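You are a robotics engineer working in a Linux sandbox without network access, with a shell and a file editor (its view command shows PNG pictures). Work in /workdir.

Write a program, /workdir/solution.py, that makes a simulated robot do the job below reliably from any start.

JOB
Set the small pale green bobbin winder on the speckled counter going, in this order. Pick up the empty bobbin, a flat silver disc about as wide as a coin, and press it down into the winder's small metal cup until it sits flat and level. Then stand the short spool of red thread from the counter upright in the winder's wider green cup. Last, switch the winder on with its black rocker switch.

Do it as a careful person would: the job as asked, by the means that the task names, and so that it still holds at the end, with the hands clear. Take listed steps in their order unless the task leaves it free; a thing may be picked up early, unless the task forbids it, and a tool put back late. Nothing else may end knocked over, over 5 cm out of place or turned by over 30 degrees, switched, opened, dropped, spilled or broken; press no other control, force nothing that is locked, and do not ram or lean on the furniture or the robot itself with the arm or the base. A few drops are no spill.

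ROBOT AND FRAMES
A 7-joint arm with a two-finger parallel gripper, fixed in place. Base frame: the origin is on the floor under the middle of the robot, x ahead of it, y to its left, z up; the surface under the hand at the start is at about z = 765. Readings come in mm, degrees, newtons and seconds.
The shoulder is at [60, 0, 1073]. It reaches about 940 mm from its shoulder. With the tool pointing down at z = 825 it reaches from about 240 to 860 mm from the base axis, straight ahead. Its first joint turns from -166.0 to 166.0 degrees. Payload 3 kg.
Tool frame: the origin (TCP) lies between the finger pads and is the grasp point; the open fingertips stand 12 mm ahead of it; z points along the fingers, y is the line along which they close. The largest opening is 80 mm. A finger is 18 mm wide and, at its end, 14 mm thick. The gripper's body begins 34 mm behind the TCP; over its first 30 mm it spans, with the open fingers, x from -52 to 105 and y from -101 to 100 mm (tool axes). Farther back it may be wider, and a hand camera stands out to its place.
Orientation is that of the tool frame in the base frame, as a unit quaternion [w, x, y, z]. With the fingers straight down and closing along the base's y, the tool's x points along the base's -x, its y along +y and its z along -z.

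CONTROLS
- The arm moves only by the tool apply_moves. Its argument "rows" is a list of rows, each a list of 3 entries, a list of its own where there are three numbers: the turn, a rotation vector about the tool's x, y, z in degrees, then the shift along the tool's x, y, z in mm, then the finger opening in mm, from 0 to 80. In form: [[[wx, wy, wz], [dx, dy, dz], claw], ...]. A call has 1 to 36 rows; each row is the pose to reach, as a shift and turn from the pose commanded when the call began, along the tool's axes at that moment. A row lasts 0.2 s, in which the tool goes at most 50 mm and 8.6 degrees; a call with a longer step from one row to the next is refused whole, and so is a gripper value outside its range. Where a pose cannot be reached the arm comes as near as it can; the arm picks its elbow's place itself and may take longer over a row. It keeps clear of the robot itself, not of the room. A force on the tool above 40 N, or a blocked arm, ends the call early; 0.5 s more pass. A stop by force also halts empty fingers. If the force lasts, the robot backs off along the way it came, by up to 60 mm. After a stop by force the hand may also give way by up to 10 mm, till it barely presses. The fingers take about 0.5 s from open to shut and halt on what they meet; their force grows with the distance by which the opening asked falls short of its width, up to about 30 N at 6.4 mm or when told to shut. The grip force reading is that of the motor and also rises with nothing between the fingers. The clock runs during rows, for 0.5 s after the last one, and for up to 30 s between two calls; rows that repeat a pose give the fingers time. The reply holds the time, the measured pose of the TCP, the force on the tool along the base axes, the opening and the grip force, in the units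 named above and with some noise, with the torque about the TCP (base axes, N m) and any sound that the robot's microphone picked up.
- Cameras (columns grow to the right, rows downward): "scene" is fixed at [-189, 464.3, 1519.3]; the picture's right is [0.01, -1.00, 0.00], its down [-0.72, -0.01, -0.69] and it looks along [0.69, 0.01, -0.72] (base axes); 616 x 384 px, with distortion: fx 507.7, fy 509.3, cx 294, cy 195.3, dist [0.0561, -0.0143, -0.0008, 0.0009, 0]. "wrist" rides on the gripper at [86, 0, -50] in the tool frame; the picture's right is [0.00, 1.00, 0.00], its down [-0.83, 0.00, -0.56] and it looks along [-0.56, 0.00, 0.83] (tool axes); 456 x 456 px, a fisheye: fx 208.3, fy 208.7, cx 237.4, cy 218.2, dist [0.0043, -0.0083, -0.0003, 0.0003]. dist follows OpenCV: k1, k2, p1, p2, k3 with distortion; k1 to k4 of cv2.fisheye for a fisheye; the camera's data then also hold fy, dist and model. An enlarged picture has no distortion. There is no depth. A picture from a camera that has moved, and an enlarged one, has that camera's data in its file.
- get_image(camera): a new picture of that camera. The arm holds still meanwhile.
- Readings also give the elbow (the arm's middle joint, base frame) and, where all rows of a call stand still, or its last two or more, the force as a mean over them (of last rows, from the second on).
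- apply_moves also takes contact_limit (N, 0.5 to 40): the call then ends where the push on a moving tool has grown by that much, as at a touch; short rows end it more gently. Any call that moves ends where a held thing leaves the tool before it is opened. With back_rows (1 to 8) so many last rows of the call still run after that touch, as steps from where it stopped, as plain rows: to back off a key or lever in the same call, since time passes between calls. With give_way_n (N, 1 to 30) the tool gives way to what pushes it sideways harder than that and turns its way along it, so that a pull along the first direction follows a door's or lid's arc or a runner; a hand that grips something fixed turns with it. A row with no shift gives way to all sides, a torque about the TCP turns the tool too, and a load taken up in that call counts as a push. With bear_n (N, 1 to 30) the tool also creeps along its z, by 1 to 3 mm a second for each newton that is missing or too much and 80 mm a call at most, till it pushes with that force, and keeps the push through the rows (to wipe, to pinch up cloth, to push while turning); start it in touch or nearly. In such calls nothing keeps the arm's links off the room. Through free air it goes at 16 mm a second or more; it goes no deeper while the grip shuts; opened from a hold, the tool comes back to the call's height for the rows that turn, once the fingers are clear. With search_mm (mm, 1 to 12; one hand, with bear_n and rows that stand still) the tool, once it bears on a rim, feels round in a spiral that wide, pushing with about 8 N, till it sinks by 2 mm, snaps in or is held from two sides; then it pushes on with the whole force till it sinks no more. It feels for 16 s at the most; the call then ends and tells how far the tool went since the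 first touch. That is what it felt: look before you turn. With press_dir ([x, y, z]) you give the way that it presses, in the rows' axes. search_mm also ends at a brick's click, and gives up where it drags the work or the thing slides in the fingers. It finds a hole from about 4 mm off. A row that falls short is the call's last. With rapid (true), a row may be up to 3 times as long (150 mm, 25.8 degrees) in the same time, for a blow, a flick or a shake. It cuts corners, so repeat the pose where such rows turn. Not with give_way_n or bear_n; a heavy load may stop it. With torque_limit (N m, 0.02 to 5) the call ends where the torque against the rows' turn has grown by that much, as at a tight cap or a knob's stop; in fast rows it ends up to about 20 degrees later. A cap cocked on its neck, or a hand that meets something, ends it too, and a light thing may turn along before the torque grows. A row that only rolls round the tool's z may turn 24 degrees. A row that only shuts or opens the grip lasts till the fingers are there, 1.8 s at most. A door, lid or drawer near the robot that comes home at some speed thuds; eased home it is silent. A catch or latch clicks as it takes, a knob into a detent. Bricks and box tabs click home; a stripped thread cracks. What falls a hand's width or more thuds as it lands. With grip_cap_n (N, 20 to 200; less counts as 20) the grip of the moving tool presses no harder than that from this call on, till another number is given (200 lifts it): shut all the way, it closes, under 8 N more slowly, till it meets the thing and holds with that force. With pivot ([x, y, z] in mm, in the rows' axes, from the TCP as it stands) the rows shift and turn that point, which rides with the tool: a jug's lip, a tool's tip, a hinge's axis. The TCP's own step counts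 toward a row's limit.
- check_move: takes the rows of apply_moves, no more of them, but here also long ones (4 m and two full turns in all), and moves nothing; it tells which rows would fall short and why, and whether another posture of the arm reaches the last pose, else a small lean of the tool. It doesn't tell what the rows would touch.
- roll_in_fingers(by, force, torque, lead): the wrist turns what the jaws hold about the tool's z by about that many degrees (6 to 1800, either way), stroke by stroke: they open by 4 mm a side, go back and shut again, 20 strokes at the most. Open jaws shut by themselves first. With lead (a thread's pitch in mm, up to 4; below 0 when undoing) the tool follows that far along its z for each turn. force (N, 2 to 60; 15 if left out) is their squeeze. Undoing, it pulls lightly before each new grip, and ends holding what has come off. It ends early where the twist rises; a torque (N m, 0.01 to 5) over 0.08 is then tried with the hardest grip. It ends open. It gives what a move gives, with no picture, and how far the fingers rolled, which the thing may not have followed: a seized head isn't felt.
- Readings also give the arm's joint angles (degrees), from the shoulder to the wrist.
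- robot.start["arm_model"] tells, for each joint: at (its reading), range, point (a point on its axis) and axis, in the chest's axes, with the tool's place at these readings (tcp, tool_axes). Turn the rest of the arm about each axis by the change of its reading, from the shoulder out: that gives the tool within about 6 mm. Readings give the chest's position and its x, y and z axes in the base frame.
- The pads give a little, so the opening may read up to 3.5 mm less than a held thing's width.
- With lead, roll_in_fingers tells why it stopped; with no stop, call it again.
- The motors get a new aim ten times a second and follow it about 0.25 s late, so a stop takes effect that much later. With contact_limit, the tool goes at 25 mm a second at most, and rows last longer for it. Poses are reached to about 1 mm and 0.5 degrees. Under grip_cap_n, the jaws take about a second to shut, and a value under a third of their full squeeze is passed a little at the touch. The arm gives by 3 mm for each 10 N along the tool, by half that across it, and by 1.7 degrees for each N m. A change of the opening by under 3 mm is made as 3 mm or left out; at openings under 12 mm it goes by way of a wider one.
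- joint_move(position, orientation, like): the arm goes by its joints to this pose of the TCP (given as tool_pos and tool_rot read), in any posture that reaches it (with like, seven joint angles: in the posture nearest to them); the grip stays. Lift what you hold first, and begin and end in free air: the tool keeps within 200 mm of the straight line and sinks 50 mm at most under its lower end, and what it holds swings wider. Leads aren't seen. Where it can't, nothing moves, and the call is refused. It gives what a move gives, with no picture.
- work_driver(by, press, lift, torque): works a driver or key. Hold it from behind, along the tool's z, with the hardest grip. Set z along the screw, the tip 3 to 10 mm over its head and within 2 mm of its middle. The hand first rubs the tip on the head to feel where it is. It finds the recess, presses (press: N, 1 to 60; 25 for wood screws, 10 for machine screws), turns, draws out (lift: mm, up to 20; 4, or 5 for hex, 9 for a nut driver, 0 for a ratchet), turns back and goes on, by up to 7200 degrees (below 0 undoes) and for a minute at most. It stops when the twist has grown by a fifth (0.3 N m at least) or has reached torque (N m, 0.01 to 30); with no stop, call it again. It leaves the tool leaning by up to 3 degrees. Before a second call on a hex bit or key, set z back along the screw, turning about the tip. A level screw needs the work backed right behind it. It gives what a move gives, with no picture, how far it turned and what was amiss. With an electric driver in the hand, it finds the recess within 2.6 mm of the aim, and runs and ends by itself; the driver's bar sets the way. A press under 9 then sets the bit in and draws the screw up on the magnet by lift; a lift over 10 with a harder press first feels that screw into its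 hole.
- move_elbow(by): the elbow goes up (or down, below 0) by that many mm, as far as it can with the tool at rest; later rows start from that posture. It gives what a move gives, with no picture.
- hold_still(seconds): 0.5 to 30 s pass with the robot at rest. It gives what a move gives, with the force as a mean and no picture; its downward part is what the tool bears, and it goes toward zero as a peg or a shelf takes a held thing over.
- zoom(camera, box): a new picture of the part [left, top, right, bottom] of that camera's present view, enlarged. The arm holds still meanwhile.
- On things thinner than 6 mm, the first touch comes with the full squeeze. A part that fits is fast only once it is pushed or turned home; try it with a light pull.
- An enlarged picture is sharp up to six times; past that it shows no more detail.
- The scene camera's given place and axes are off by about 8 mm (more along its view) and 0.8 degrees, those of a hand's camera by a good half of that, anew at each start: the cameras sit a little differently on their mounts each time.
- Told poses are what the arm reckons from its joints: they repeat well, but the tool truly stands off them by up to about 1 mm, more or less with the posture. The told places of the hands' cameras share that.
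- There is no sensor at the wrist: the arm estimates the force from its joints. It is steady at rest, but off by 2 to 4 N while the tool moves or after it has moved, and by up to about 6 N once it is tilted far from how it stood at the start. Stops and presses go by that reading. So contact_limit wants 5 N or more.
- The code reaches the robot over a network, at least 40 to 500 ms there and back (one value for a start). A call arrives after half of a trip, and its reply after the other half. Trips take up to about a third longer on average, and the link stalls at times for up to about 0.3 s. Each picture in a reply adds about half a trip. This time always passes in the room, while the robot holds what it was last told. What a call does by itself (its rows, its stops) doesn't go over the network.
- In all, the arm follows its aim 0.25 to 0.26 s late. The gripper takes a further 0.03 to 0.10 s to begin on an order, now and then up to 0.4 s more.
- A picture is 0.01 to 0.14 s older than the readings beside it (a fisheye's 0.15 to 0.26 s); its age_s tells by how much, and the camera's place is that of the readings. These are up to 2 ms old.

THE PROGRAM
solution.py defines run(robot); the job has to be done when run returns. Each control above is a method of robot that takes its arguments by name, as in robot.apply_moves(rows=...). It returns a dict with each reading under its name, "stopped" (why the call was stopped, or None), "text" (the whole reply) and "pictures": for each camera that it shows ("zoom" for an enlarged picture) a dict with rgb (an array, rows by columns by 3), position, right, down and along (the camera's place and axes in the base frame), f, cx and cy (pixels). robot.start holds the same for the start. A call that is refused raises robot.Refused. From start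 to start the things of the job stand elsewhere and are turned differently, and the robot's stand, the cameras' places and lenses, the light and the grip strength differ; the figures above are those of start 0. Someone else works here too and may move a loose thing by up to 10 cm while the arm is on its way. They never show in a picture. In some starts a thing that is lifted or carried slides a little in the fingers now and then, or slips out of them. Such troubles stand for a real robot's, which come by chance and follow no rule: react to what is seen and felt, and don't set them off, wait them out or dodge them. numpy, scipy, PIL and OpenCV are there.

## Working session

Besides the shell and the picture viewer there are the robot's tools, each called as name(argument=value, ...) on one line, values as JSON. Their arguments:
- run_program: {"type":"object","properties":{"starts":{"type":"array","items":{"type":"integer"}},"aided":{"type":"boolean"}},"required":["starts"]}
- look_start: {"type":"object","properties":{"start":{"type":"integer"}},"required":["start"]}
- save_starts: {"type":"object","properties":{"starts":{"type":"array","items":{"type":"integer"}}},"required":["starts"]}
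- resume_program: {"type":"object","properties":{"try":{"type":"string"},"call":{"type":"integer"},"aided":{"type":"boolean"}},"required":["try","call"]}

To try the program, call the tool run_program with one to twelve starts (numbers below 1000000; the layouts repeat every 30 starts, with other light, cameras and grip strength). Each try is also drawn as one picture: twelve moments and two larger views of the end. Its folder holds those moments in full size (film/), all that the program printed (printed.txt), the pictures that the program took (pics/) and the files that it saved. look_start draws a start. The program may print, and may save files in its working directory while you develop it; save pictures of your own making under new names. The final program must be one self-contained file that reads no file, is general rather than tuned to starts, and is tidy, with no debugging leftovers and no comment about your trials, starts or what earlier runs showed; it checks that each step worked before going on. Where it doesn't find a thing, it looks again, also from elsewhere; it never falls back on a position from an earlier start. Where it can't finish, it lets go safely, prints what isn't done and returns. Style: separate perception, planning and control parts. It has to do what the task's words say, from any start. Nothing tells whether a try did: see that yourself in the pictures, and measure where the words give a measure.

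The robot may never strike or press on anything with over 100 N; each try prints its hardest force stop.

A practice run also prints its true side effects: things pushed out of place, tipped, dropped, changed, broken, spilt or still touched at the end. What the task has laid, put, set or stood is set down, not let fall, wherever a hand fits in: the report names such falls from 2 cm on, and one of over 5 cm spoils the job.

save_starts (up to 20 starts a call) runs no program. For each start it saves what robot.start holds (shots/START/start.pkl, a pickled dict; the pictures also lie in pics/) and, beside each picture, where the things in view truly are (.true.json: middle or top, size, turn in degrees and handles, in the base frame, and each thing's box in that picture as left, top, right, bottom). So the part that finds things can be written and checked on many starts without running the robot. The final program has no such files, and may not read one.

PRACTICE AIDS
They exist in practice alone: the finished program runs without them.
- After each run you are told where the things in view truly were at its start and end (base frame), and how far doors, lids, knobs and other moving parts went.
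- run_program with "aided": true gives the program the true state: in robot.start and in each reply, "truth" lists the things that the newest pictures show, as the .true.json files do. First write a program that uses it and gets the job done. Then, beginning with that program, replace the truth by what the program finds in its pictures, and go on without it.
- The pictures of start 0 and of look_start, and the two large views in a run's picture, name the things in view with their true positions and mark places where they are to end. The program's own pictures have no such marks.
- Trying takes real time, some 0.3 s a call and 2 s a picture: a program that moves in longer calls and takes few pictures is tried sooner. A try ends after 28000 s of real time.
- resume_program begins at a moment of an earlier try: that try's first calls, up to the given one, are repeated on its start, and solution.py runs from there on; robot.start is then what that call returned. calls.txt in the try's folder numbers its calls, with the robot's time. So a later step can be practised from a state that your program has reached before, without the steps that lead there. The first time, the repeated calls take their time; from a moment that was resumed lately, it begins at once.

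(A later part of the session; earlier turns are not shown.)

run_program(starts=[171,172,173,174,175,176,177,178,179,180])

```text
start 171: the program ran to its end; ended at 218 s after 174 calls; force stops 0; side effects: none; picture: runs/050_start171/film.png
truly, at the start (base frame, mm): empty bobbin middle [346.0, 544.0, 771.0], turned 164.0 degrees; bobbin winder bobbin seat top [448.0, 705.0, 811.0], turned -45.0 degrees; thread spool middle [165.0, 448.0, 786.0], turned 143.0 degrees; bobbin winder spool holder top [400.0, 760.0, 808.0], turned -45.0 degrees; bobbin winder power switch middle [400.0, 711.0, 813.0], turned to -7.0 degrees (shut -7.0, open 7.0)
truly, at the end (base frame, mm): empty bobbin middle [448.0, 705.0, 817.0], turned 160.0 degrees; bobbin winder bobbin seat top [448.0, 705.0, 811.0], turned -178.0 degrees; thread spool middle [400.0, 760.0, 829.0], turned -123.0 degrees; bobbin winder spool holder top [400.0, 760.0, 808.0], turned -45.0 degrees; bobbin winder power switch middle [400.0, 710.0, 813.0], turned to 7.0 degrees (shut -7.0, open 7.0); thread spool middle [290.0, 502.0, 786.0], turned 45.0 degrees; sewing machine handwheel middle [236.0, 768.0, 985.0], turned to 0.0 degrees (shut 0.0, open 360.0); sewing machine power switch middle [230.0, 774.0, 805.0], turned to -7.0 degrees (shut -7.0, open 7.0); bobbin winder spindle cup middle [448.0, 705.0, 811.0], turned to 3107.4 degrees (shut 0.0, open 360.0); bobbin winder middle [417.0, 728.0, 794.0], turned -45.0 degrees; sewing machine stitch dial middle [131.0, 774.0, 915.0], turned to 0.0 degrees (shut 0.0, open 70.0); laminator reverse button middle [527.0, 534.0, 858.0], slid to -0.0 (shut 0.0, open 3.0); thread spool middle [156.0, 863.0, 1071.0], turned 45.0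 degrees; card in a laminating pouch middle [495.0, 311.0, 795.0], turned -45.0 degrees; sewing machine middle [94.0, 928.0, 915.0], turned -45.0 degrees; laminator middle [615.0, 431.0, 810.0], turned -45.0 degrees
truly, parts that move: bobbin winder power switch turns from -7 (shut) to 7 (open) degrees: -7 at the start, -7 to 7 on the way, 7 at the end; sewing machine handwheel turns from 0 (shut) to 360 (open) degrees: 0 at the start, 0 to 0 on the way, 0 at the end; sewing machine stitch dial turns from 0 (shut) to 70 (open) degrees: 0 at the start, 0 to 0 on the way, 0 at the end; laminator reverse button slides from 0 (shut) to 3 (open) mm: -0 at the start, -0 to -0 on the way, -0 at the end; bobbin winder spindle cup turns from 0 (shut) to 360 (open) degrees: 0 at the start, -1.5 to 3107.4 on the way, 3107.4 at the end; sewing machine power switch turns from -7 (shut) to 7 (open) degrees: -7 at the start, -7 to -7 on the way, -7 at the end
Done: the bobbin and the spool are in their cups and the winder runs.

start 172: the program ran to its end; ended at 108 s after 77 calls; force stops 1, the hardest at 40 N; side effects: none; picture: runs/050_start172/film.png
truly, at the start (base frame, mm): empty bobbin middle [126.0, 477.0, 771.0], turned 112.0 degrees; bobbin winder bobbin seat top [448.0, 634.0, 811.0], turned -45.0 degrees; thread spool middle [229.0, 517.0, 786.0], turned -93.0 degrees; bobbin winder spool holder top [400.0, 689.0, 808.0], turned -45.0 degrees; bobbin winder power switch middle [400.0, 640.0, 813.0], turned to -7.0 degrees (shut -7.0, open 7.0); card in a laminating pouch middle [495.0, 240.0, 795.0], turned -45.0 degrees; laminator reverse button middle [527.0, 463.0, 858.0], slid to -0.0 (shut 0.0, open 3.0); laminator middle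 [615.0, 360.0, 810.0], turned -45.0 degrees; thread spool middle [290.0, 431.0, 786.0], turned 45.0 degrees
truly, at the end (base frame, mm): empty bobbin middle [448.0, 633.0, 817.0], turned -3.0 degrees; bobbin winder bobbin seat top [448.0, 634.0, 811.0], turned 174.0 degrees; thread spool middle [400.0, 689.0, 829.0], turned -22.0 degrees; bobbin winder spool holder top [400.0, 689.0, 808.0], turned -45.0 degrees; bobbin winder power switch middle [399.0, 640.0, 813.0], turned to 7.0 degrees (shut -7.0, open 7.0); thread spool middle [290.0, 431.0, 786.0], turned 45.0 degrees; sewing machine handwheel middle [236.0, 698.0, 985.0], turned to 0.0 degrees (shut 0.0, open 360.0); sewing machine power switch middle [230.0, 704.0, 805.0], turned to -7.0 degrees (shut -7.0, open 7.0); bobbin winder spindle cup middle [448.0, 634.0, 811.0], turned to 3459.3 degrees (shut 0.0, open 360.0); bobbin winder middle [417.0, 658.0, 794.0], turned -45.0 degrees; sewing machine stitch dial middle [131.0, 704.0, 915.0], turned to 0.0 degrees (shut 0.0, open 70.0); laminator reverse button middle [527.0, 463.0, 858.0], slid to -0.0 (shut 0.0, open 3.0); card in a laminating pouch middle [495.0, 240.0, 795.0], turned -45.0 degrees; sewing machine middle [94.0, 857.0, 915.0], turned -45.0 degrees; laminator middle [615.0, 360.0, 810.0], turned -45.0 degrees; bobbin winder cord middle [566.0, 761.0, 796.0]
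truly, parts that move: bobbin winder power switch turns from -7 (shut) to 7 (open) degrees: -7 at the start, -7 to 7 on the way, 7 at the end; laminator reverse button slides from 0 (shut) to 3 (open) mm: -0 at the start, -0 to -0 on the way, -0 at the end; sewing machine handwheel turns from 0 (shut) to 360 (open) degrees: 0 at the start, 0 to 0 on the way, 0 at the end; sewing machine stitch dial turns from 0 (shut) to 70 (open) degrees: 0 at the start, 0 to 0 on the way, 0 at the end; bobbin winder spindle cup turns from 0 (shut) to 360 (open) degrees: 0 at the start, 0 to 3459.3 on the way, 3459.3 at the end; sewing machine power switch turns from -7 (shut) to 7 (open) degrees: -7 at the start, -7 to -7 on the way, -7 at the end
Done: the bobbin and the spool are in their cups and the winder runs.

start 173: the program ran to its end; ended at 106 s after 76 calls; force stops 0; side effects: none; picture: runs/050_start173/film.png
truly, at the start (base frame, mm): empty bobbin middle [370.0, 563.0, 771.0], turned -148.0 degrees; bobbin winder bobbin seat top [483.0, 670.0, 811.0], turned -45.0 degrees; thread spool middle [253.0, 354.0, 786.0], turned -132.0 degrees; bobbin winder spool holder top [435.0, 725.0, 808.0], turned -45.0 degrees; bobbin winder power switch middle [435.0, 675.0, 813.0], turned to -7.0 degrees (shut -7.0, open 7.0); sewing machine handwheel middle [271.0, 733.0, 985.0], turned to 0.0 degrees (shut 0.0, open 360.0); thread spool middle [325.0, 467.0, 786.0], turned 45.0 degrees; sewing machine stitch dial middle [167.0, 739.0, 915.0], turned to 0.0 degrees (shut 0.0, open 70.0); thread spool middle [191.0, 827.0, 1071.0], turned 45.0 degrees; sewing machine power switch middle [265.0, 739.0, 805.0], turned to -7.0 degrees (shut -7.0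, open 7.0); laminator reverse button middle [562.0, 498.0, 858.0], slid to -0.0 (shut 0.0, open 3.0); bobbin winder spindle cup middle [483.0, 670.0, 811.0], turned to 0.0 degrees (shut 0.0, open 360.0); bobbin winder middle [453.0, 693.0, 794.0], turned -45.0 degrees
truly, at the end (base frame, mm): empty bobbin middle [485.0, 670.0, 817.0], turned 42.0 degrees; bobbin winder bobbin seat top [483.0, 670.0, 811.0], turned 111.0 degrees; thread spool middle [434.0, 725.0, 829.0], turned -61.0 degrees; bobbin winder spool holder top [435.0, 725.0, 808.0], turned -45.0 degrees; bobbin winder power switch middle [435.0, 675.0, 813.0], turned to 7.0 degrees (shut -7.0, open 7.0); thread spool middle [325.0, 467.0, 786.0], turned 45.0 degrees; sewing machine handwheel middle [271.0, 733.0, 985.0], turned to 0.0 degrees (shut 0.0, open 360.0); sewing machine power switch middle [265.0, 739.0, 805.0], turned to -7.0 degrees (shut -7.0, open 7.0); bobbin winder spindle cup middle [483.0, 670.0, 811.0], turned to 3756.0 degrees (shut 0.0, open 360.0); bobbin winder middle [453.0, 693.0, 794.0], turned -45.0 degrees; sewing machine stitch dial middle [167.0, 739.0, 915.0], turned to 0.0 degrees (shut 0.0, open 70.0); laminator reverse button middle [562.0, 498.0, 858.0], slid to -0.0 (shut 0.0, open 3.0); thread spool middle [191.0, 827.0, 1071.0], turned 45.0 degrees; card in a laminating pouch middle [530.0, 276.0, 795.0], turned -45.0 degrees; sewing machine middle [129.0, 893.0, 915.0], turned -45.0 degrees; laminator middle [651.0, 396.0, 810.0], turned -45.0 degrees
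truly, parts that move: bobbin winder power switch turns from -7 (shut) to 7 (open) degrees: -7 at the start, -7 to 7 on the way, 7 at the end; sewing machine handwheel turns from 0 (shut) to 360 (open) degrees: 0 at the start, 0 to 0 on the way, 0 at the end; sewing machine stitch dial turns from 0 (shut) to 70 (open) degrees: 0 at the start, 0 to 0 on the way, 0 at the end; sewing machine power switch turns from -7 (shut) to 7 (open) degrees: -7 at the start, -7 to -7 on the way, -7 at the end; laminator reverse button slides from 0 (shut) to 3 (open) mm: -0 at the start, -0 to -0 on the way, -0 at the end; bobbin winder spindle cup turns from 0 (shut) to 360 (open) degrees: 0 at the start, -0.8 to 3756 on the way, 3756 at the end
Done: the bobbin and the spool are in their cups and the winder runs.

start 174: the program ran to its end; ended at 92 s after 78 calls; force stops 0; side effects: none; picture: runs/050_start174/film.png
truly, at the start (base frame, mm): empty bobbin middle [357.0, 390.0, 771.0], turned 65.0 degrees; bobbin winder bobbin seat top [765.0, 132.0, 811.0], turned -90.0 degrees; thread spool middle [371.0, 163.0, 786.0], turned 0.0 degrees; bobbin winder spool holder top [770.0, 205.0, 808.0], turned -90.0 degrees; bobbin winder power switch middle [735.0, 170.0, 813.0], turned to -7.0 degrees (shut -7.0, open 7.0); thread spool middle [510.0, 100.0, 786.0], turned 0.0 degrees; laminator reverse button middle [700.0, -45.0, 858.0], slid to -0.0 (shut 0.0, open 3.0); sewing machine handwheel middle [660.0, 326.0, 985.0], turned to 0.0 degrees (shut 0.0, open 360.0); card in a laminating pouch middle [520.0, -180.0, 795.0], turned -90.0 degrees; sewing machine stitch dial middle [590.0, 405.0, 915.0], turned to 0.0 degrees (shut 0.0, open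 70.0)
truly, at the end (base frame, mm): empty bobbin middle [765.0, 133.0, 817.0], turned -84.0 degrees; bobbin winder bobbin seat top [765.0, 132.0, 811.0], turned 91.0 degrees; thread spool middle [769.0, 205.0, 829.0], turned 80.0 degrees; bobbin winder spool holder top [770.0, 205.0, 808.0], turned -90.0 degrees; bobbin winder power switch middle [735.0, 170.0, 813.0], turned to 7.0 degrees (shut -7.0, open 7.0); thread spool middle [510.0, 100.0, 786.0], turned 0.0 degrees; sewing machine handwheel middle [660.0, 326.0, 985.0], turned to 0.0 degrees (shut 0.0, open 360.0); sewing machine power switch middle [660.0, 335.0, 805.0], turned to -7.0 degrees (shut -7.0, open 7.0); bobbin winder spindle cup middle [765.0, 132.0, 811.0], turned to 3061.3 degrees (shut 0.0, open 360.0); bobbin winder middle [760.0, 170.0, 794.0], turned -90.0 degrees; sewing machine stitch dial middle [590.0, 405.0, 915.0], turned to 0.0 degrees (shut 0.0, open 70.0); laminator reverse button middle [700.0, -45.0, 858.0], slid to -0.0 (shut 0.0, open 3.0); thread spool middle [670.0, 450.0, 1071.0], turned 0.0 degrees; card in a laminating pouch middle [520.0, -180.0, 795.0], turned -90.0 degrees; sewing machine middle [673.0, 540.0, 915.0], turned -90.0 degrees; laminator middle [690.0, -180.0, 810.0], turned -90.0 degrees
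truly, parts that move: bobbin winder power switch turns from -7 (shut) to 7 (open) degrees: -7 at the start, -7 to 7 on the way, 7 at the end; laminator reverse button slides from 0 (shut) to 3 (open) mm: -0 at the start, -0 to -0 on the way, -0 at the end; sewing machine handwheel turns from 0 (shut) to 360 (open) degrees: 0 at the start, 0 to 0 on the way, 0 at the end; sewing machine stitch dial turns from 0 (shut) to 70 (open) degrees: 0 at the start, 0 to 0 on the way, 0 at the end; sewing machine power switch turns from -7 (shut) to 7 (open) degrees: -7 at the start, -7 to -7 on the way, -7 at the end; bobbin winder spindle cup turns from 0 (shut) to 360 (open) degrees: 0 at the start, 0 to 3061.3 on the way, 3061.3 at the end; sewing machine bobbin door turns from 0 (shut) to 92 (open) degrees: 0 at the start, 0 to 0 on the way, 0 at the end; sewing machine start button slides from 0 (shut) to 3 (open) mm: -0 at the start, -0 to -0 on the way, -0 at the end
Done: the bobbin and the spool are in their cups and the winder runs.

start 175: the program ran to its end; ended at 99 s after 78 calls; force stops 0; side effects: none; picture: runs/050_start175/film.png
truly, at the start (base frame, mm): empty bobbin middle [84.0, 422.0, 771.0], turned -101.0 degrees; bobbin winder bobbin seat top [448.0, 563.0, 811.0], turned -45.0 degrees; thread spool middle [358.0, 122.0, 786.0], turned 98.0 degrees; bobbin winder spool holder top [400.0, 619.0, 808.0], turned -45.0 degrees; bobbin winder power switch middle [400.0, 569.0, 813.0], turned to -7.0 degrees (shut -7.0, open 7.0); card in a laminating pouch middle [495.0, 170.0, 795.0], turned -45.0 degrees; laminator reverse button middle [527.0, 392.0, 858.0], slid to -0.0 (shut 0.0, open 3.0)
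truly, at the end (base frame, mm): empty bobbin middle [448.0, 564.0, 817.0], turned 2.0 degrees; bobbin winder bobbin seat top [448.0, 563.0, 811.0], turned 49.0 degrees; thread spool middle [399.0, 619.0, 829.0], turned -61.0 degrees; bobbin winder spool holder top [400.0, 619.0, 808.0], turned -45.0 degrees; bobbin winder power switch middle [399.0, 569.0, 813.0], turned to 7.0 degrees (shut -7.0, open 7.0); thread spool middle [290.0, 361.0, 786.0], turned 45.0 degrees; sewing machine handwheel middle [236.0, 627.0, 985.0], turned to 0.0 degrees (shut 0.0, open 360.0); sewing machine power switch middle [230.0, 633.0, 805.0], turned to -7.0 degrees (shut -7.0, open 7.0); bobbin winder spindle cup middle [448.0, 563.0, 811.0], turned to 3334.1 degrees (shut 0.0, open 360.0); bobbin winder middle [417.0, 587.0, 794.0], turned -45.0 degrees; sewing machine stitch dial middle [131.0, 633.0, 915.0], turned to 0.0 degrees (shut 0.0, open 70.0); laminator reverse button middle [527.0, 392.0, 858.0], slid to -0.0 (shut 0.0, open 3.0); thread spool middle [156.0, 721.0, 1071.0], turned 45.0 degrees; card in a laminating pouch middle [495.0, 170.0, 795.0], turned -45.0 degrees; sewing machine middle [94.0, 787.0, 915.0], turned -45.0 degrees; laminator middle [615.0, 290.0, 810.0], turned -45.0 degrees
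truly, parts that move: bobbin winder power switch turns from -7 (shut) to 7 (open) degrees: -7 at the start, -7 to 7 on the way, 7 at the end; laminator reverse button slides from 0 (shut) to 3 (open) mm: -0 at the start, -0 to -0 on the way, -0 at the end; sewing machine handwheel turns from 0 (shut) to 360 (open) degrees: 0 at the start, 0 to 0 on the way, 0 at the end; sewing machine stitch dial turns from 0 (shut) to 70 (open) degrees: 0 at the start, 0 to 0 on the way, 0 at the end; sewing machine power switch turns from -7 (shut) to 7 (open) degrees: -7 at the start, -7 to -7 on the way, -7 at the end; bobbin winder spindle cup turns from 0 (shut) to 360 (open) degrees: 0 at the start, 0 to 3334.1 on the way, 3334.1 at the end; thread drawer slides from 0 (shut) to 379 (open) mm: 0 at the start, 0 to 0 on the way, 0 at the end; bobbins drawer slides from 0 (shut) to 379 (open) mm: 0 at the start, 0 to 0 on the way, 0 at the end
Done: the bobbin and the spool are in their cups and the winder runs.

start 176: the program ran to its end; ended at 96 s after 77 calls; force stops 0; side effects: none; picture: runs/050_start176/film.png
truly, at the start (base frame, mm): empty bobbin middle [281.0, 472.0, 771.0], turned 1.0 degrees; bobbin winder bobbin seat top [483.0, 599.0, 811.0], turned -45.0 degrees; thread spool middle [196.0, 395.0, 786.0], turned 79.0 degrees; bobbin winder spool holder top [435.0, 654.0, 808.0], turned -45.0 degrees; bobbin winder power switch middle [435.0, 605.0, 813.0], turned to -7.0 degrees (shut -7.0, open 7.0); thread spool middle [325.0, 396.0, 786.0], turned 45.0 degrees; laminator reverse button middle [562.0, 428.0, 858.0], slid to -0.0 (shut 0.0, open 3.0); sewing machine handwheel middle [271.0, 662.0, 985.0], turned to 0.0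 degrees (shut 0.0, open 360.0); card in a laminating pouch middle [530.0, 205.0, 795.0], turned -45.0 degrees; bobbin winder spindle cup middle [483.0, 599.0, 811.0], turned to 0.0 degrees (shut 0.0, open 360.0); sewing machine stitch dial middle [166.0, 668.0, 915.0], turned to 0.0 degrees (shut 0.0, open 70.0); bobbin winder middle [453.0, 622.0, 794.0], turned -45.0 degrees; laminator middle [651.0, 325.0, 810.0], turned -45.0 degrees; sewing machine power switch middle [265.0, 668.0, 805.0], turned to -7.0 degrees (shut -7.0, open 7.0); thread spool middle [191.0, 757.0, 1071.0], turned 45.0 degrees
truly, at the end (base frame, mm): empty bobbin middle [485.0, 600.0, 817.0], turned -30.0 degrees; bobbin winder bobbin seat top [483.0, 599.0, 811.0], turned -125.0 degrees; thread spool middle [436.0, 654.0, 829.0], turned 131.0 degrees; bobbin winder spool holder top [435.0, 654.0, 808.0], turned -45.0 degrees; bobbin winder power switch middle [435.0, 604.0, 813.0], turned to 7.0 degrees (shut -7.0, open 7.0); thread spool middle [325.0, 396.0, 786.0], turned 45.0 degrees; sewing machine handwheel middle [271.0, 662.0, 985.0], turned to 0.0 degrees (shut 0.0, open 360.0); sewing machine power switch middle [265.0, 668.0, 805.0], turned to -7.0 degrees (shut -7.0, open 7.0); bobbin winder spindle cup middle [483.0, 599.0, 811.0], turned to 3520.3 degrees (shut 0.0, open 360.0); bobbin winder middle [453.0, 622.0, 794.0], turned -45.0 degrees; sewing machine stitch dial middle [166.0, 668.0, 915.0], turned to 0.0 degrees (shut 0.0, open 70.0); laminator reverse button middle [562.0, 428.0, 858.0], slid to -0.0 (shut 0.0, open 3.0); thread spool middle [191.0, 757.0, 1071.0], turned 45.0 degrees; card in a laminating pouch middle [530.0, 205.0, 795.0], turned -45.0 degrees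; sewing machine middle [129.0, 822.0, 915.0], turned -45.0 degrees; laminator middle [651.0, 325.0, 810.0], turned -45.0 degrees
truly, parts that move: bobbin winder power switch turns from -7 (shut) to 7 (open) degrees: -7 at the start, -7 to 7 on the way, 7 at the end; laminator reverse button slides from 0 (shut) to 3 (open) mm: -0 at the start, -0 to -0 on the way, -0 at the end; sewing machine handwheel turns from 0 (shut) to 360 (open) degrees: 0 at the start, 0 to 0 on the way, 0 at the end; bobbin winder spindle cup turns from 0 (shut) to 360 (open) degrees: 0 at the start, 0 to 3520.3 on the way, 3520.3 at the end; sewing machine stitch dial turns from 0 (shut) to 70 (open) degrees: 0 at the start, 0 to 0 on the way, 0 at the end; sewing machine power switch turns from -7 (shut) to 7 (open) degrees: -7 at the start, -7 to -7 on the way, -7 at the end
Done: the bobbin and the spool are in their cups and the winder runs.

start 177: the program ran to its end; ended at 111 s after 80 calls; force stops 0; side effects: none; picture: runs/050_start177/film.png
truly, at the start (base frame, mm): empty bobbin middle [413.0, 99.0, 771.0], turned 111.0 degrees; bobbin winder bobbin seat top [765.0, 132.0, 811.0], turned -90.0 degrees; thread spool middle [351.0, 150.0, 786.0], turned 117.0 degrees; bobbin winder spool holder top [770.0, 205.0, 808.0], turned -90.0 degrees; bobbin winder power switch middle [735.0, 170.0, 813.0], turned to -7.0 degrees (shut -7.0, open 7.0); card in a laminating pouch middle [520.0, -180.0, 795.0], turned -90.0 degrees; laminator reverse button middle [700.0, -45.0, 858.0], slid to -0.0 (shut 0.0, open 3.0); laminator middle [690.0, -180.0, 810.0], turned -90.0 degrees; white buttons drawer middle [931.0, -204.0, 1162.0], slid to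 0.0 (shut 0.0, open 101.0); teal buttons drawer middle [931.0, -204.0, 1220.0], slid to 0.0 (shut 0.0, open 101.0); thread spool middle [510.0, 100.0, 786.0], turned 0.0 degrees; grey buttons drawer middle [931.0, -302.0, 1162.0], slid to 0.0 (shut 0.0, open 101.0)
truly, at the end (base frame, mm): empty bobbin middle [765.0, 132.0, 817.0], turned -171.0 degrees; bobbin winder bobbin seat top [765.0, 132.0, 811.0], turned 128.0 degrees; thread spool middle [771.0, 206.0, 829.0], turned -136.0 degrees; bobbin winder spool holder top [770.0, 205.0, 808.0], turned -90.0 degrees; bobbin winder power switch middle [735.0, 170.0, 813.0], turned to 7.0 degrees (shut -7.0, open 7.0); thread spool middle [510.0, 100.0, 786.0], turned 0.0 degrees; sewing machine handwheel middle [660.0, 326.0, 985.0], turned to 0.0 degrees (shut 0.0, open 360.0); sewing machine power switch middle [660.0, 335.0, 805.0], turned to -7.0 degrees (shut -7.0, open 7.0); bobbin winder spindle cup middle [765.0, 132.0, 811.0], turned to 3457.8 degrees (shut 0.0, open 360.0); bobbin winder middle [760.0, 170.0, 794.0], turned -90.0 degrees; laminator reverse button middle [700.0, -45.0, 858.0], slid to -0.0 (shut 0.0, open 3.0); thread spool middle [670.0, 450.0, 1071.0], turned 0.0 degrees; card in a laminating pouch middle [520.0, -180.0, 795.0], turned -90.0 degrees; sewing machine middle [673.0, 540.0, 915.0], turned -90.0 degrees; laminator middle [690.0, -180.0, 810.0], turned -90.0 degrees; bobbin winder cord middle [938.0, 138.0, 796.0]
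truly, parts that move: bobbin winder power switch turns from -7 (shut) to 7 (open) degrees: -7 at the start, -7 to 7 on the way, 7 at the end; laminator reverse button slides from 0 (shut) to 3 (open) mm: -0 at the start, -0 to -0 on the way, -0 at the end; white buttons drawer slides from 0 (shut) to 101 (open) mm: 0 at the start, 0 to 0 on the way, 0 at the end; teal buttons drawer slides from 0 (shut) to 101 (open) mm: 0 at the start, 0 to 0 on the way, 0 at the end; grey buttons drawer slides from 0 (shut) to 101 (open) mm: 0 at the start, 0 to 0 on the way, 0 at the end; sewing machine handwheel turns from 0 (shut) to 360 (open) degrees: 0 at the start, 0 to 0 on the way, 0 at the end; sewing machine stitch dial turns from 0 (shut) to 70 (open) degrees: 0 at the start, 0 to 0 on the way, 0 at the end; sewing machine power switch turns from -7 (shut) to 7 (open) degrees: -7 at the start, -7 to -7 on the way, -7 at the end
Done: the bobbin and the spool are in their cups and the winder runs.

start 178: the program ran to its end; ended at 106 s after 79 calls; force stops 0; side effects: none; picture: runs/050_start178/film.png
truly, at the start (base frame, mm): empty bobbin middle [190.0, 476.0, 771.0], turned -19.0 degrees; bobbin winder bobbin seat top [448.0, 563.0, 811.0], turned -45.0 degrees; thread spool middle [304.0, 172.0, 786.0], turned 44.0 degrees; bobbin winder spool holder top [400.0, 619.0, 808.0], turned -45.0 degrees; bobbin winder power switch middle [400.0, 569.0, 813.0], turned to -7.0 degrees (shut -7.0, open 7.0); laminator reverse button middle [527.0, 392.0, 858.0], slid to -0.0 (shut 0.0, open 3.0); thread spool middle [290.0, 361.0, 786.0], turned 45.0 degrees; sewing machine handwheel middle [236.0, 627.0, 985.0], turned to 0.0 degrees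 (shut 0.0, open 360.0); card in a laminating pouch middle [495.0, 170.0, 795.0], turned -45.0 degrees; laminator middle [615.0, 290.0, 810.0], turned -45.0 degrees; bobbin winder spindle cup middle [448.0, 563.0, 811.0], turned to 0.0 degrees (shut 0.0, open 360.0)
truly, at the end (base frame, mm): empty bobbin middle [447.0, 564.0, 817.0], turned 88.0 degrees; bobbin winder bobbin seat top [448.0, 563.0, 811.0], turned 65.0 degrees; thread spool middle [400.0, 619.0, 829.0], turned -116.0 degrees; bobbin winder spool holder top [400.0, 619.0, 808.0], turned -45.0 degrees; bobbin winder power switch middle [399.0, 569.0, 813.0], turned to 7.0 degrees (shut -7.0, open 7.0); thread spool middle [290.0, 361.0, 786.0], turned 45.0 degrees; sewing machine handwheel middle [236.0, 627.0, 985.0], turned to 0.0 degrees (shut 0.0, open 360.0); sewing machine power switch middle [230.0, 633.0, 805.0], turned to -7.0 degrees (shut -7.0, open 7.0); bobbin winder spindle cup middle [448.0, 563.0, 811.0], turned to 3350.0 degrees (shut 0.0, open 360.0); bobbin winder middle [417.0, 587.0, 794.0], turned -45.0 degrees; sewing machine stitch dial middle [131.0, 633.0, 915.0], turned to 0.0 degrees (shut 0.0, open 70.0); laminator reverse button middle [527.0, 392.0, 858.0], slid to -0.0 (shut 0.0, open 3.0); thread spool middle [156.0, 721.0, 1071.0], turned 45.0 degrees; card in a laminating pouch middle [495.0, 170.0, 795.0], turned -45.0 degrees; sewing machine middle [94.0, 787.0, 915.0], turned -45.0 degrees; laminator middle [615.0, 290.0, 810.0], turned -45.0 degrees
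truly, parts that move: bobbin winder power switch turns from -7 (shut) to 7 (open) degrees: -7 at the start, -7 to 7 on the way, 7 at the end; laminator reverse button slides from 0 (shut) to 3 (open) mm: -0 at the start, -0 to -0 on the way, -0 at the end; sewing machine handwheel turns from 0 (shut) to 360 (open) degrees: 0 at the start, 0 to 0 on the way, 0 at the end; bobbin winder spindle cup turns from 0 (shut) to 360 (open) degrees: 0 at the start, 0 to 3350 on the way, 3350 at the end; sewing machine stitch dial turns from 0 (shut) to 70 (open) degrees: 0 at the start, 0 to 0 on the way, 0 at the end; sewing machine power switch turns from -7 (shut) to 7 (open) degrees: -7 at the start, -7 to -7 on the way, -7 at the end
Done: the bobbin and the spool are in their cups and the winder runs.

start 179: the program ran to its end; ended at 118 s after 98 calls; force stops 0; side effects: none; picture: runs/050_start179/film.png
truly, at the start (base frame, mm): empty bobbin middle [74.0, 573.0, 771.0], turned -80.0 degrees; bobbin winder bobbin seat top [412.0, 670.0, 811.0], turned -45.0 degrees; thread spool middle [282.0, 516.0, 786.0], turned 72.0 degrees; bobbin winder spool holder top [364.0, 725.0, 808.0], turned -45.0 degrees; bobbin winder power switch middle [364.0, 675.0, 813.0], turned to -7.0 degrees (shut -7.0, open 7.0)
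truly, at the end (base frame, mm): empty bobbin middle [412.0, 669.0, 817.0], turned 54.0 degrees; bobbin winder bobbin seat top [412.0, 670.0, 811.0], turned 88.0 degrees; thread spool middle [365.0, 725.0, 829.0], turned 177.0 degrees; bobbin winder spool holder top [364.0, 725.0, 808.0], turned -45.0 degrees; bobbin winder power switch middle [364.0, 675.0, 813.0], turned to 7.0 degrees (shut -7.0, open 7.0); thread spool middle [255.0, 467.0, 786.0], turned 45.0 degrees; sewing machine handwheel middle [201.0, 733.0, 985.0], turned to 0.0 degrees (shut 0.0, open 360.0); sewing machine power switch middle [195.0, 739.0, 805.0], turned to -7.0 degrees (shut -7.0, open 7.0); bobbin winder spindle cup middle [412.0, 670.0, 811.0], turned to 3373.4 degrees (shut 0.0, open 360.0); bobbin winder middle [382.0, 693.0, 794.0], turned -45.0 degrees; sewing machine stitch dial middle [96.0, 739.0, 915.0], turned to 0.0 degrees (shut 0.0, open 70.0); laminator reverse button middle [492.0, 498.0, 858.0], slid to -0.0 (shut 0.0, open 3.0); thread spool middle [120.0, 827.0, 1071.0], turned 45.0 degrees; card in a laminating pouch middle [460.0, 276.0, 795.0], turned -45.0 degrees; sewing machine middle [59.0, 893.0, 915.0], turned -45.0 degrees; laminator middle [580.0, 396.0, 810.0], turned -45.0 degrees
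truly, parts that move: bobbin winder power switch turns from -7 (shut) to 7 (open) degrees: -7 at the start, -7 to 7 on the way, 7 at the end; sewing machine handwheel turns from 0 (shut) to 360 (open) degrees: 0 at the start, 0 to 0 on the way, 0 at the end; sewing machine stitch dial turns from 0 (shut) to 70 (open) degrees: 0 at the start, 0 to 0 on the way, 0 at the end; laminator reverse button slides from 0 (shut) to 3 (open) mm: -0 at the start, -0 to -0 on the way, -0 at the end; bobbin winder spindle cup turns from 0 (shut) to 360 (open) degrees: 0 at the start, -0.2 to 3373.4 on the way, 3373.4 at the end; sewing machine power switch turns from -7 (shut) to 7 (open) degrees: -7 at the start, -7 to -7 on the way, -7 at the end; sewing machine bobbin door turns from 0 (shut) to 92 (open) degrees: 0 at the start, 0 to 0 on the way, 0 at the end
Done: the bobbin and the spool are in their cups and the winder runs.

start 180: the program ran to its end; ended at 125 s after 78 calls; force stops 0; side effects: none; picture: runs/050_start180/film.png
truly, at the start (base frame, mm): empty bobbin middle [357.0, 609.0, 771.0], turned -159.0 degrees; bobbin winder bobbin seat top [448.0, 634.0, 811.0], turned -45.0 degrees; thread spool middle [195.0, 621.0, 786.0], turned -74.0 degrees; bobbin winder spool holder top [400.0, 689.0, 808.0], turned -45.0 degrees; bobbin winder power switch middle [400.0, 640.0, 813.0], turned to -7.0 degrees (shut -7.0, open 7.0); sewing machine handwheel middle [236.0, 698.0, 985.0], turned to 0.0 degrees (shut 0.0, open 360.0); thread spool middle [290.0, 431.0, 786.0], turned 45.0 degrees; thread spool middle [156.0, 792.0, 1071.0], turned 45.0 degrees; sewing machine stitch dial middle [131.0, 704.0, 915.0], turned to 0.0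 degrees (shut 0.0, open 70.0); laminator reverse button middle [527.0, 463.0, 858.0], slid to -0.0 (shut 0.0, open 3.0); bobbin winder spindle cup middle [448.0, 634.0, 811.0], turned to 0.0 degrees (shut 0.0, open 360.0); sewing machine power switch middle [230.0, 704.0, 805.0], turned to -7.0 degrees (shut -7.0, open 7.0); bobbin winder middle [417.0, 658.0, 794.0], turned -45.0 degrees
truly, at the end (base frame, mm): empty bobbin middle [447.0, 634.0, 817.0], turned 112.0 degrees; bobbin winder bobbin seat top [448.0, 634.0, 811.0], turned -133.0 degrees; thread spool middle [400.0, 688.0, 829.0], turned -173.0 degrees; bobbin winder spool holder top [400.0, 689.0, 808.0], turned -45.0 degrees; bobbin winder power switch middle [399.0, 640.0, 813.0], turned to 7.0 degrees (shut -7.0, open 7.0); thread spool middle [290.0, 431.0, 786.0], turned 45.0 degrees; sewing machine handwheel middle [236.0, 698.0, 985.0], turned to 0.0 degrees (shut 0.0, open 360.0); sewing machine power switch middle [230.0, 704.0, 805.0], turned to -7.0 degrees (shut -7.0, open 7.0); bobbin winder spindle cup middle [448.0, 634.0, 811.0], turned to 3511.9 degrees (shut 0.0, open 360.0); bobbin winder middle [417.0, 658.0, 794.0], turned -45.0 degrees; sewing machine stitch dial middle [131.0, 704.0, 915.0], turned to 0.0 degrees (shut 0.0, open 70.0); laminator reverse button middle [527.0, 463.0, 858.0], slid to -0.0 (shut 0.0, open 3.0); thread spool middle [156.0, 792.0, 1071.0], turned 45.0 degrees; card in a laminating pouch middle [495.0, 240.0, 795.0], turned -45.0 degrees; sewing machine middle [94.0, 857.0, 915.0], turned -45.0 degrees; laminator middle [615.0, 360.0, 810.0], turned -45.0 degrees
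truly, parts that move: bobbin winder power switch turns from -7 (shut) to 7 (open) degrees: -7 at the start, -7 to 7 on the way, 7 at the end; sewing machine handwheel turns from 0 (shut) to 360 (open) degrees: 0 at the start, 0 to 0 on the way, 0 at the end; sewing machine stitch dial turns from 0 (shut) to 70 (open) degrees: 0 at the start, 0 to 0 on the way, 0 at the end; laminator reverse button slides from 0 (shut) to 3 (open) mm: -0 at the start, -0 to -0 on the way, -0 at the end; bobbin winder spindle cup turns from 0 (shut) to 360 (open) degrees: 0 at the start, 0 to 3511.9 on the way, 3511.9 at the end; sewing machine power switch turns from -7 (shut) to 7 (open) degrees: -7 at the start, -7 to -7 on the way, -7 at the end
Done: the bobbin and the spool are in their cups and the winder runs.
```

View /workdir/runs/050_start171/film.png

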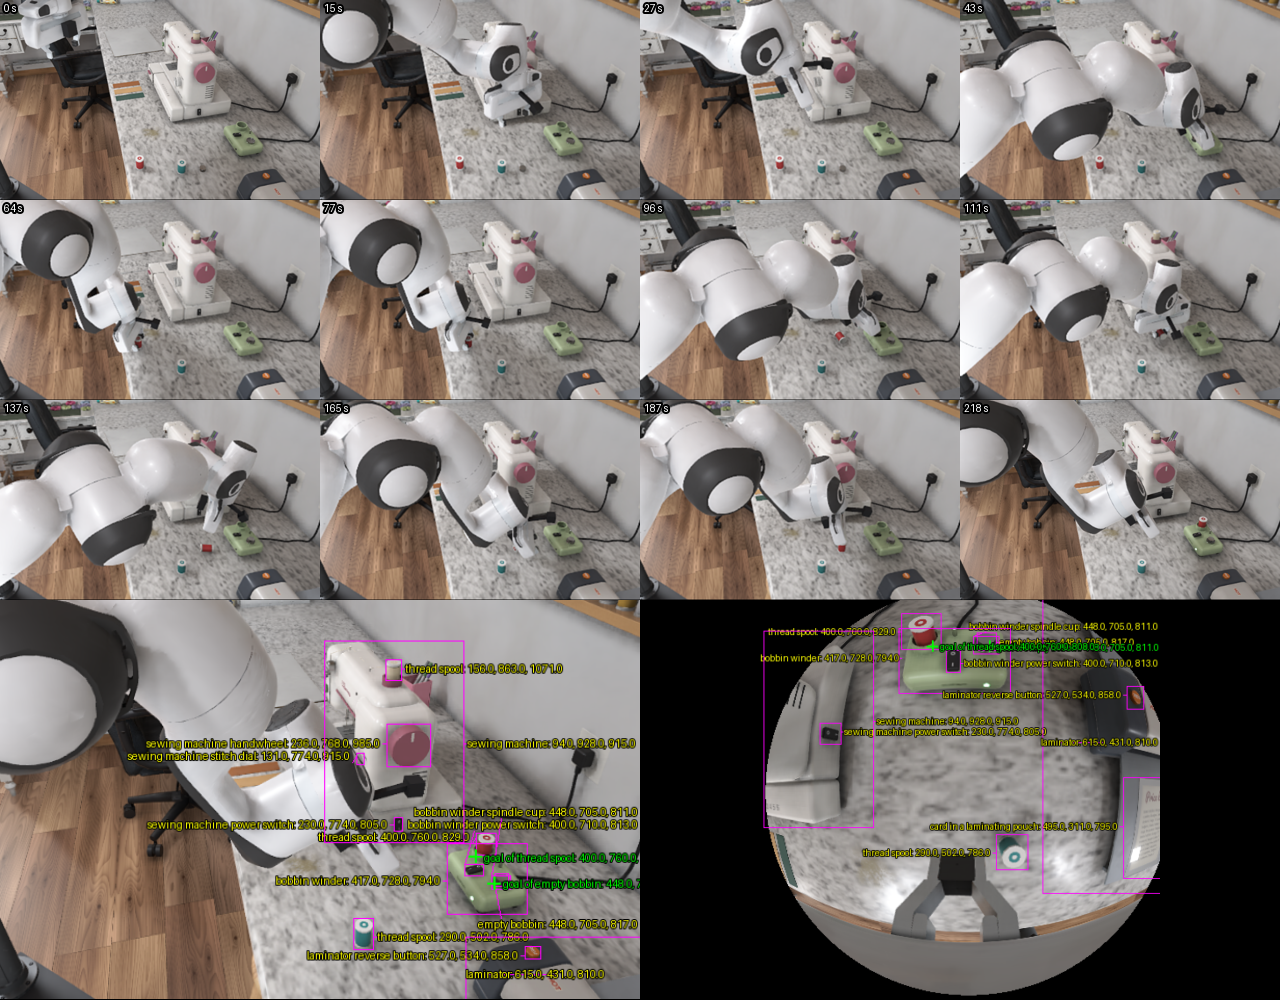

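```bash
cd /workdir && cat dev/calls.py; python - <<'E'
import re
for k in (171,179):
    L=[l.split() for l in open(f'runs/050_start{k}/calls.txt') if l[0].isdigit()]
    print(k,' '.join((l[0]+':' if int(l[0])%10==0 else '')+{'apply_moves':'m','zoom':'z','get_image':'g','check_move':'c','joint_move':'J'}.get(l[3],l[3]) for l in L))
E
ls runs/050_start171/pics | head -5; ls runs/050_start171/pics | wc -l; head -3 runs/050_start171/calls.txt
```

```text
import sys; sys.path.insert(0,'dev')
from data import *
S=src('p0','p1'); L=log(sys.argv[1]); F=tframe(S,L[0][2]['truth']); idx=[]
for i in range(int(sys.argv[2]),int(sys.argv[3])):
    n,k,r,t=L[i]; tr=r.get('truth')
    if 'tool_pos' in r: print(i,n,F.to_local(np.array(r['tool_pos'])).round(),r['gripper_width'],r['force'],tr and (F.to_local(np.array(tr[0]['centre'])).round(),F.to_local(np.array(tr[1]['top'])).round()))
    if r.get('pictures'): idx.append(i)
idx=idx[:8]; mont([pic(L[i][2])['rgb'][...,::-1].copy() for i in idx],'m0.png',4,320,['%d %s'%(i,L[i][3].split('/')[-1]) for i in idx])
171 m c g z m g m g m 10:g m g m g g z m z m 20:z z z z z z z z z z 30:m g z m m m z m z z 40:m z m m m z m m z m 50:g z g z m g z m m m 60:z m m m z z m g z m 70:m m z m m m z z m g 80:z m m m z m m m z g 90:z m g z m m m z m z 100:m m m m z m g z m m 110:m z m m m z m m g z 120:m m m z m z m m m m 130:z m m g z m m m z m 140:z m m m m z m g z m 150:m m z m z z m z m m 160:m m m m m z m z z m 170:m m m m z
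179 m c g z m g m g m 10:g m g m g g z m z m 20:z z z z z z z z z z 30:m g z m m m z m m m 40:z z z z z z m g z m 50:m m z m z z m z m m 60:m m m z m m z m g z 70:g z m g z m m m z m 80:z z m z m m m m m z 90:m z z m m m m m z
000_scene.json
000_scene.png
000_wrist.json
000_wrist.png
003_scene.json
158
1 1.0 s apply_moves
2 1.1 s check_move
3 1.2 s get_image
```

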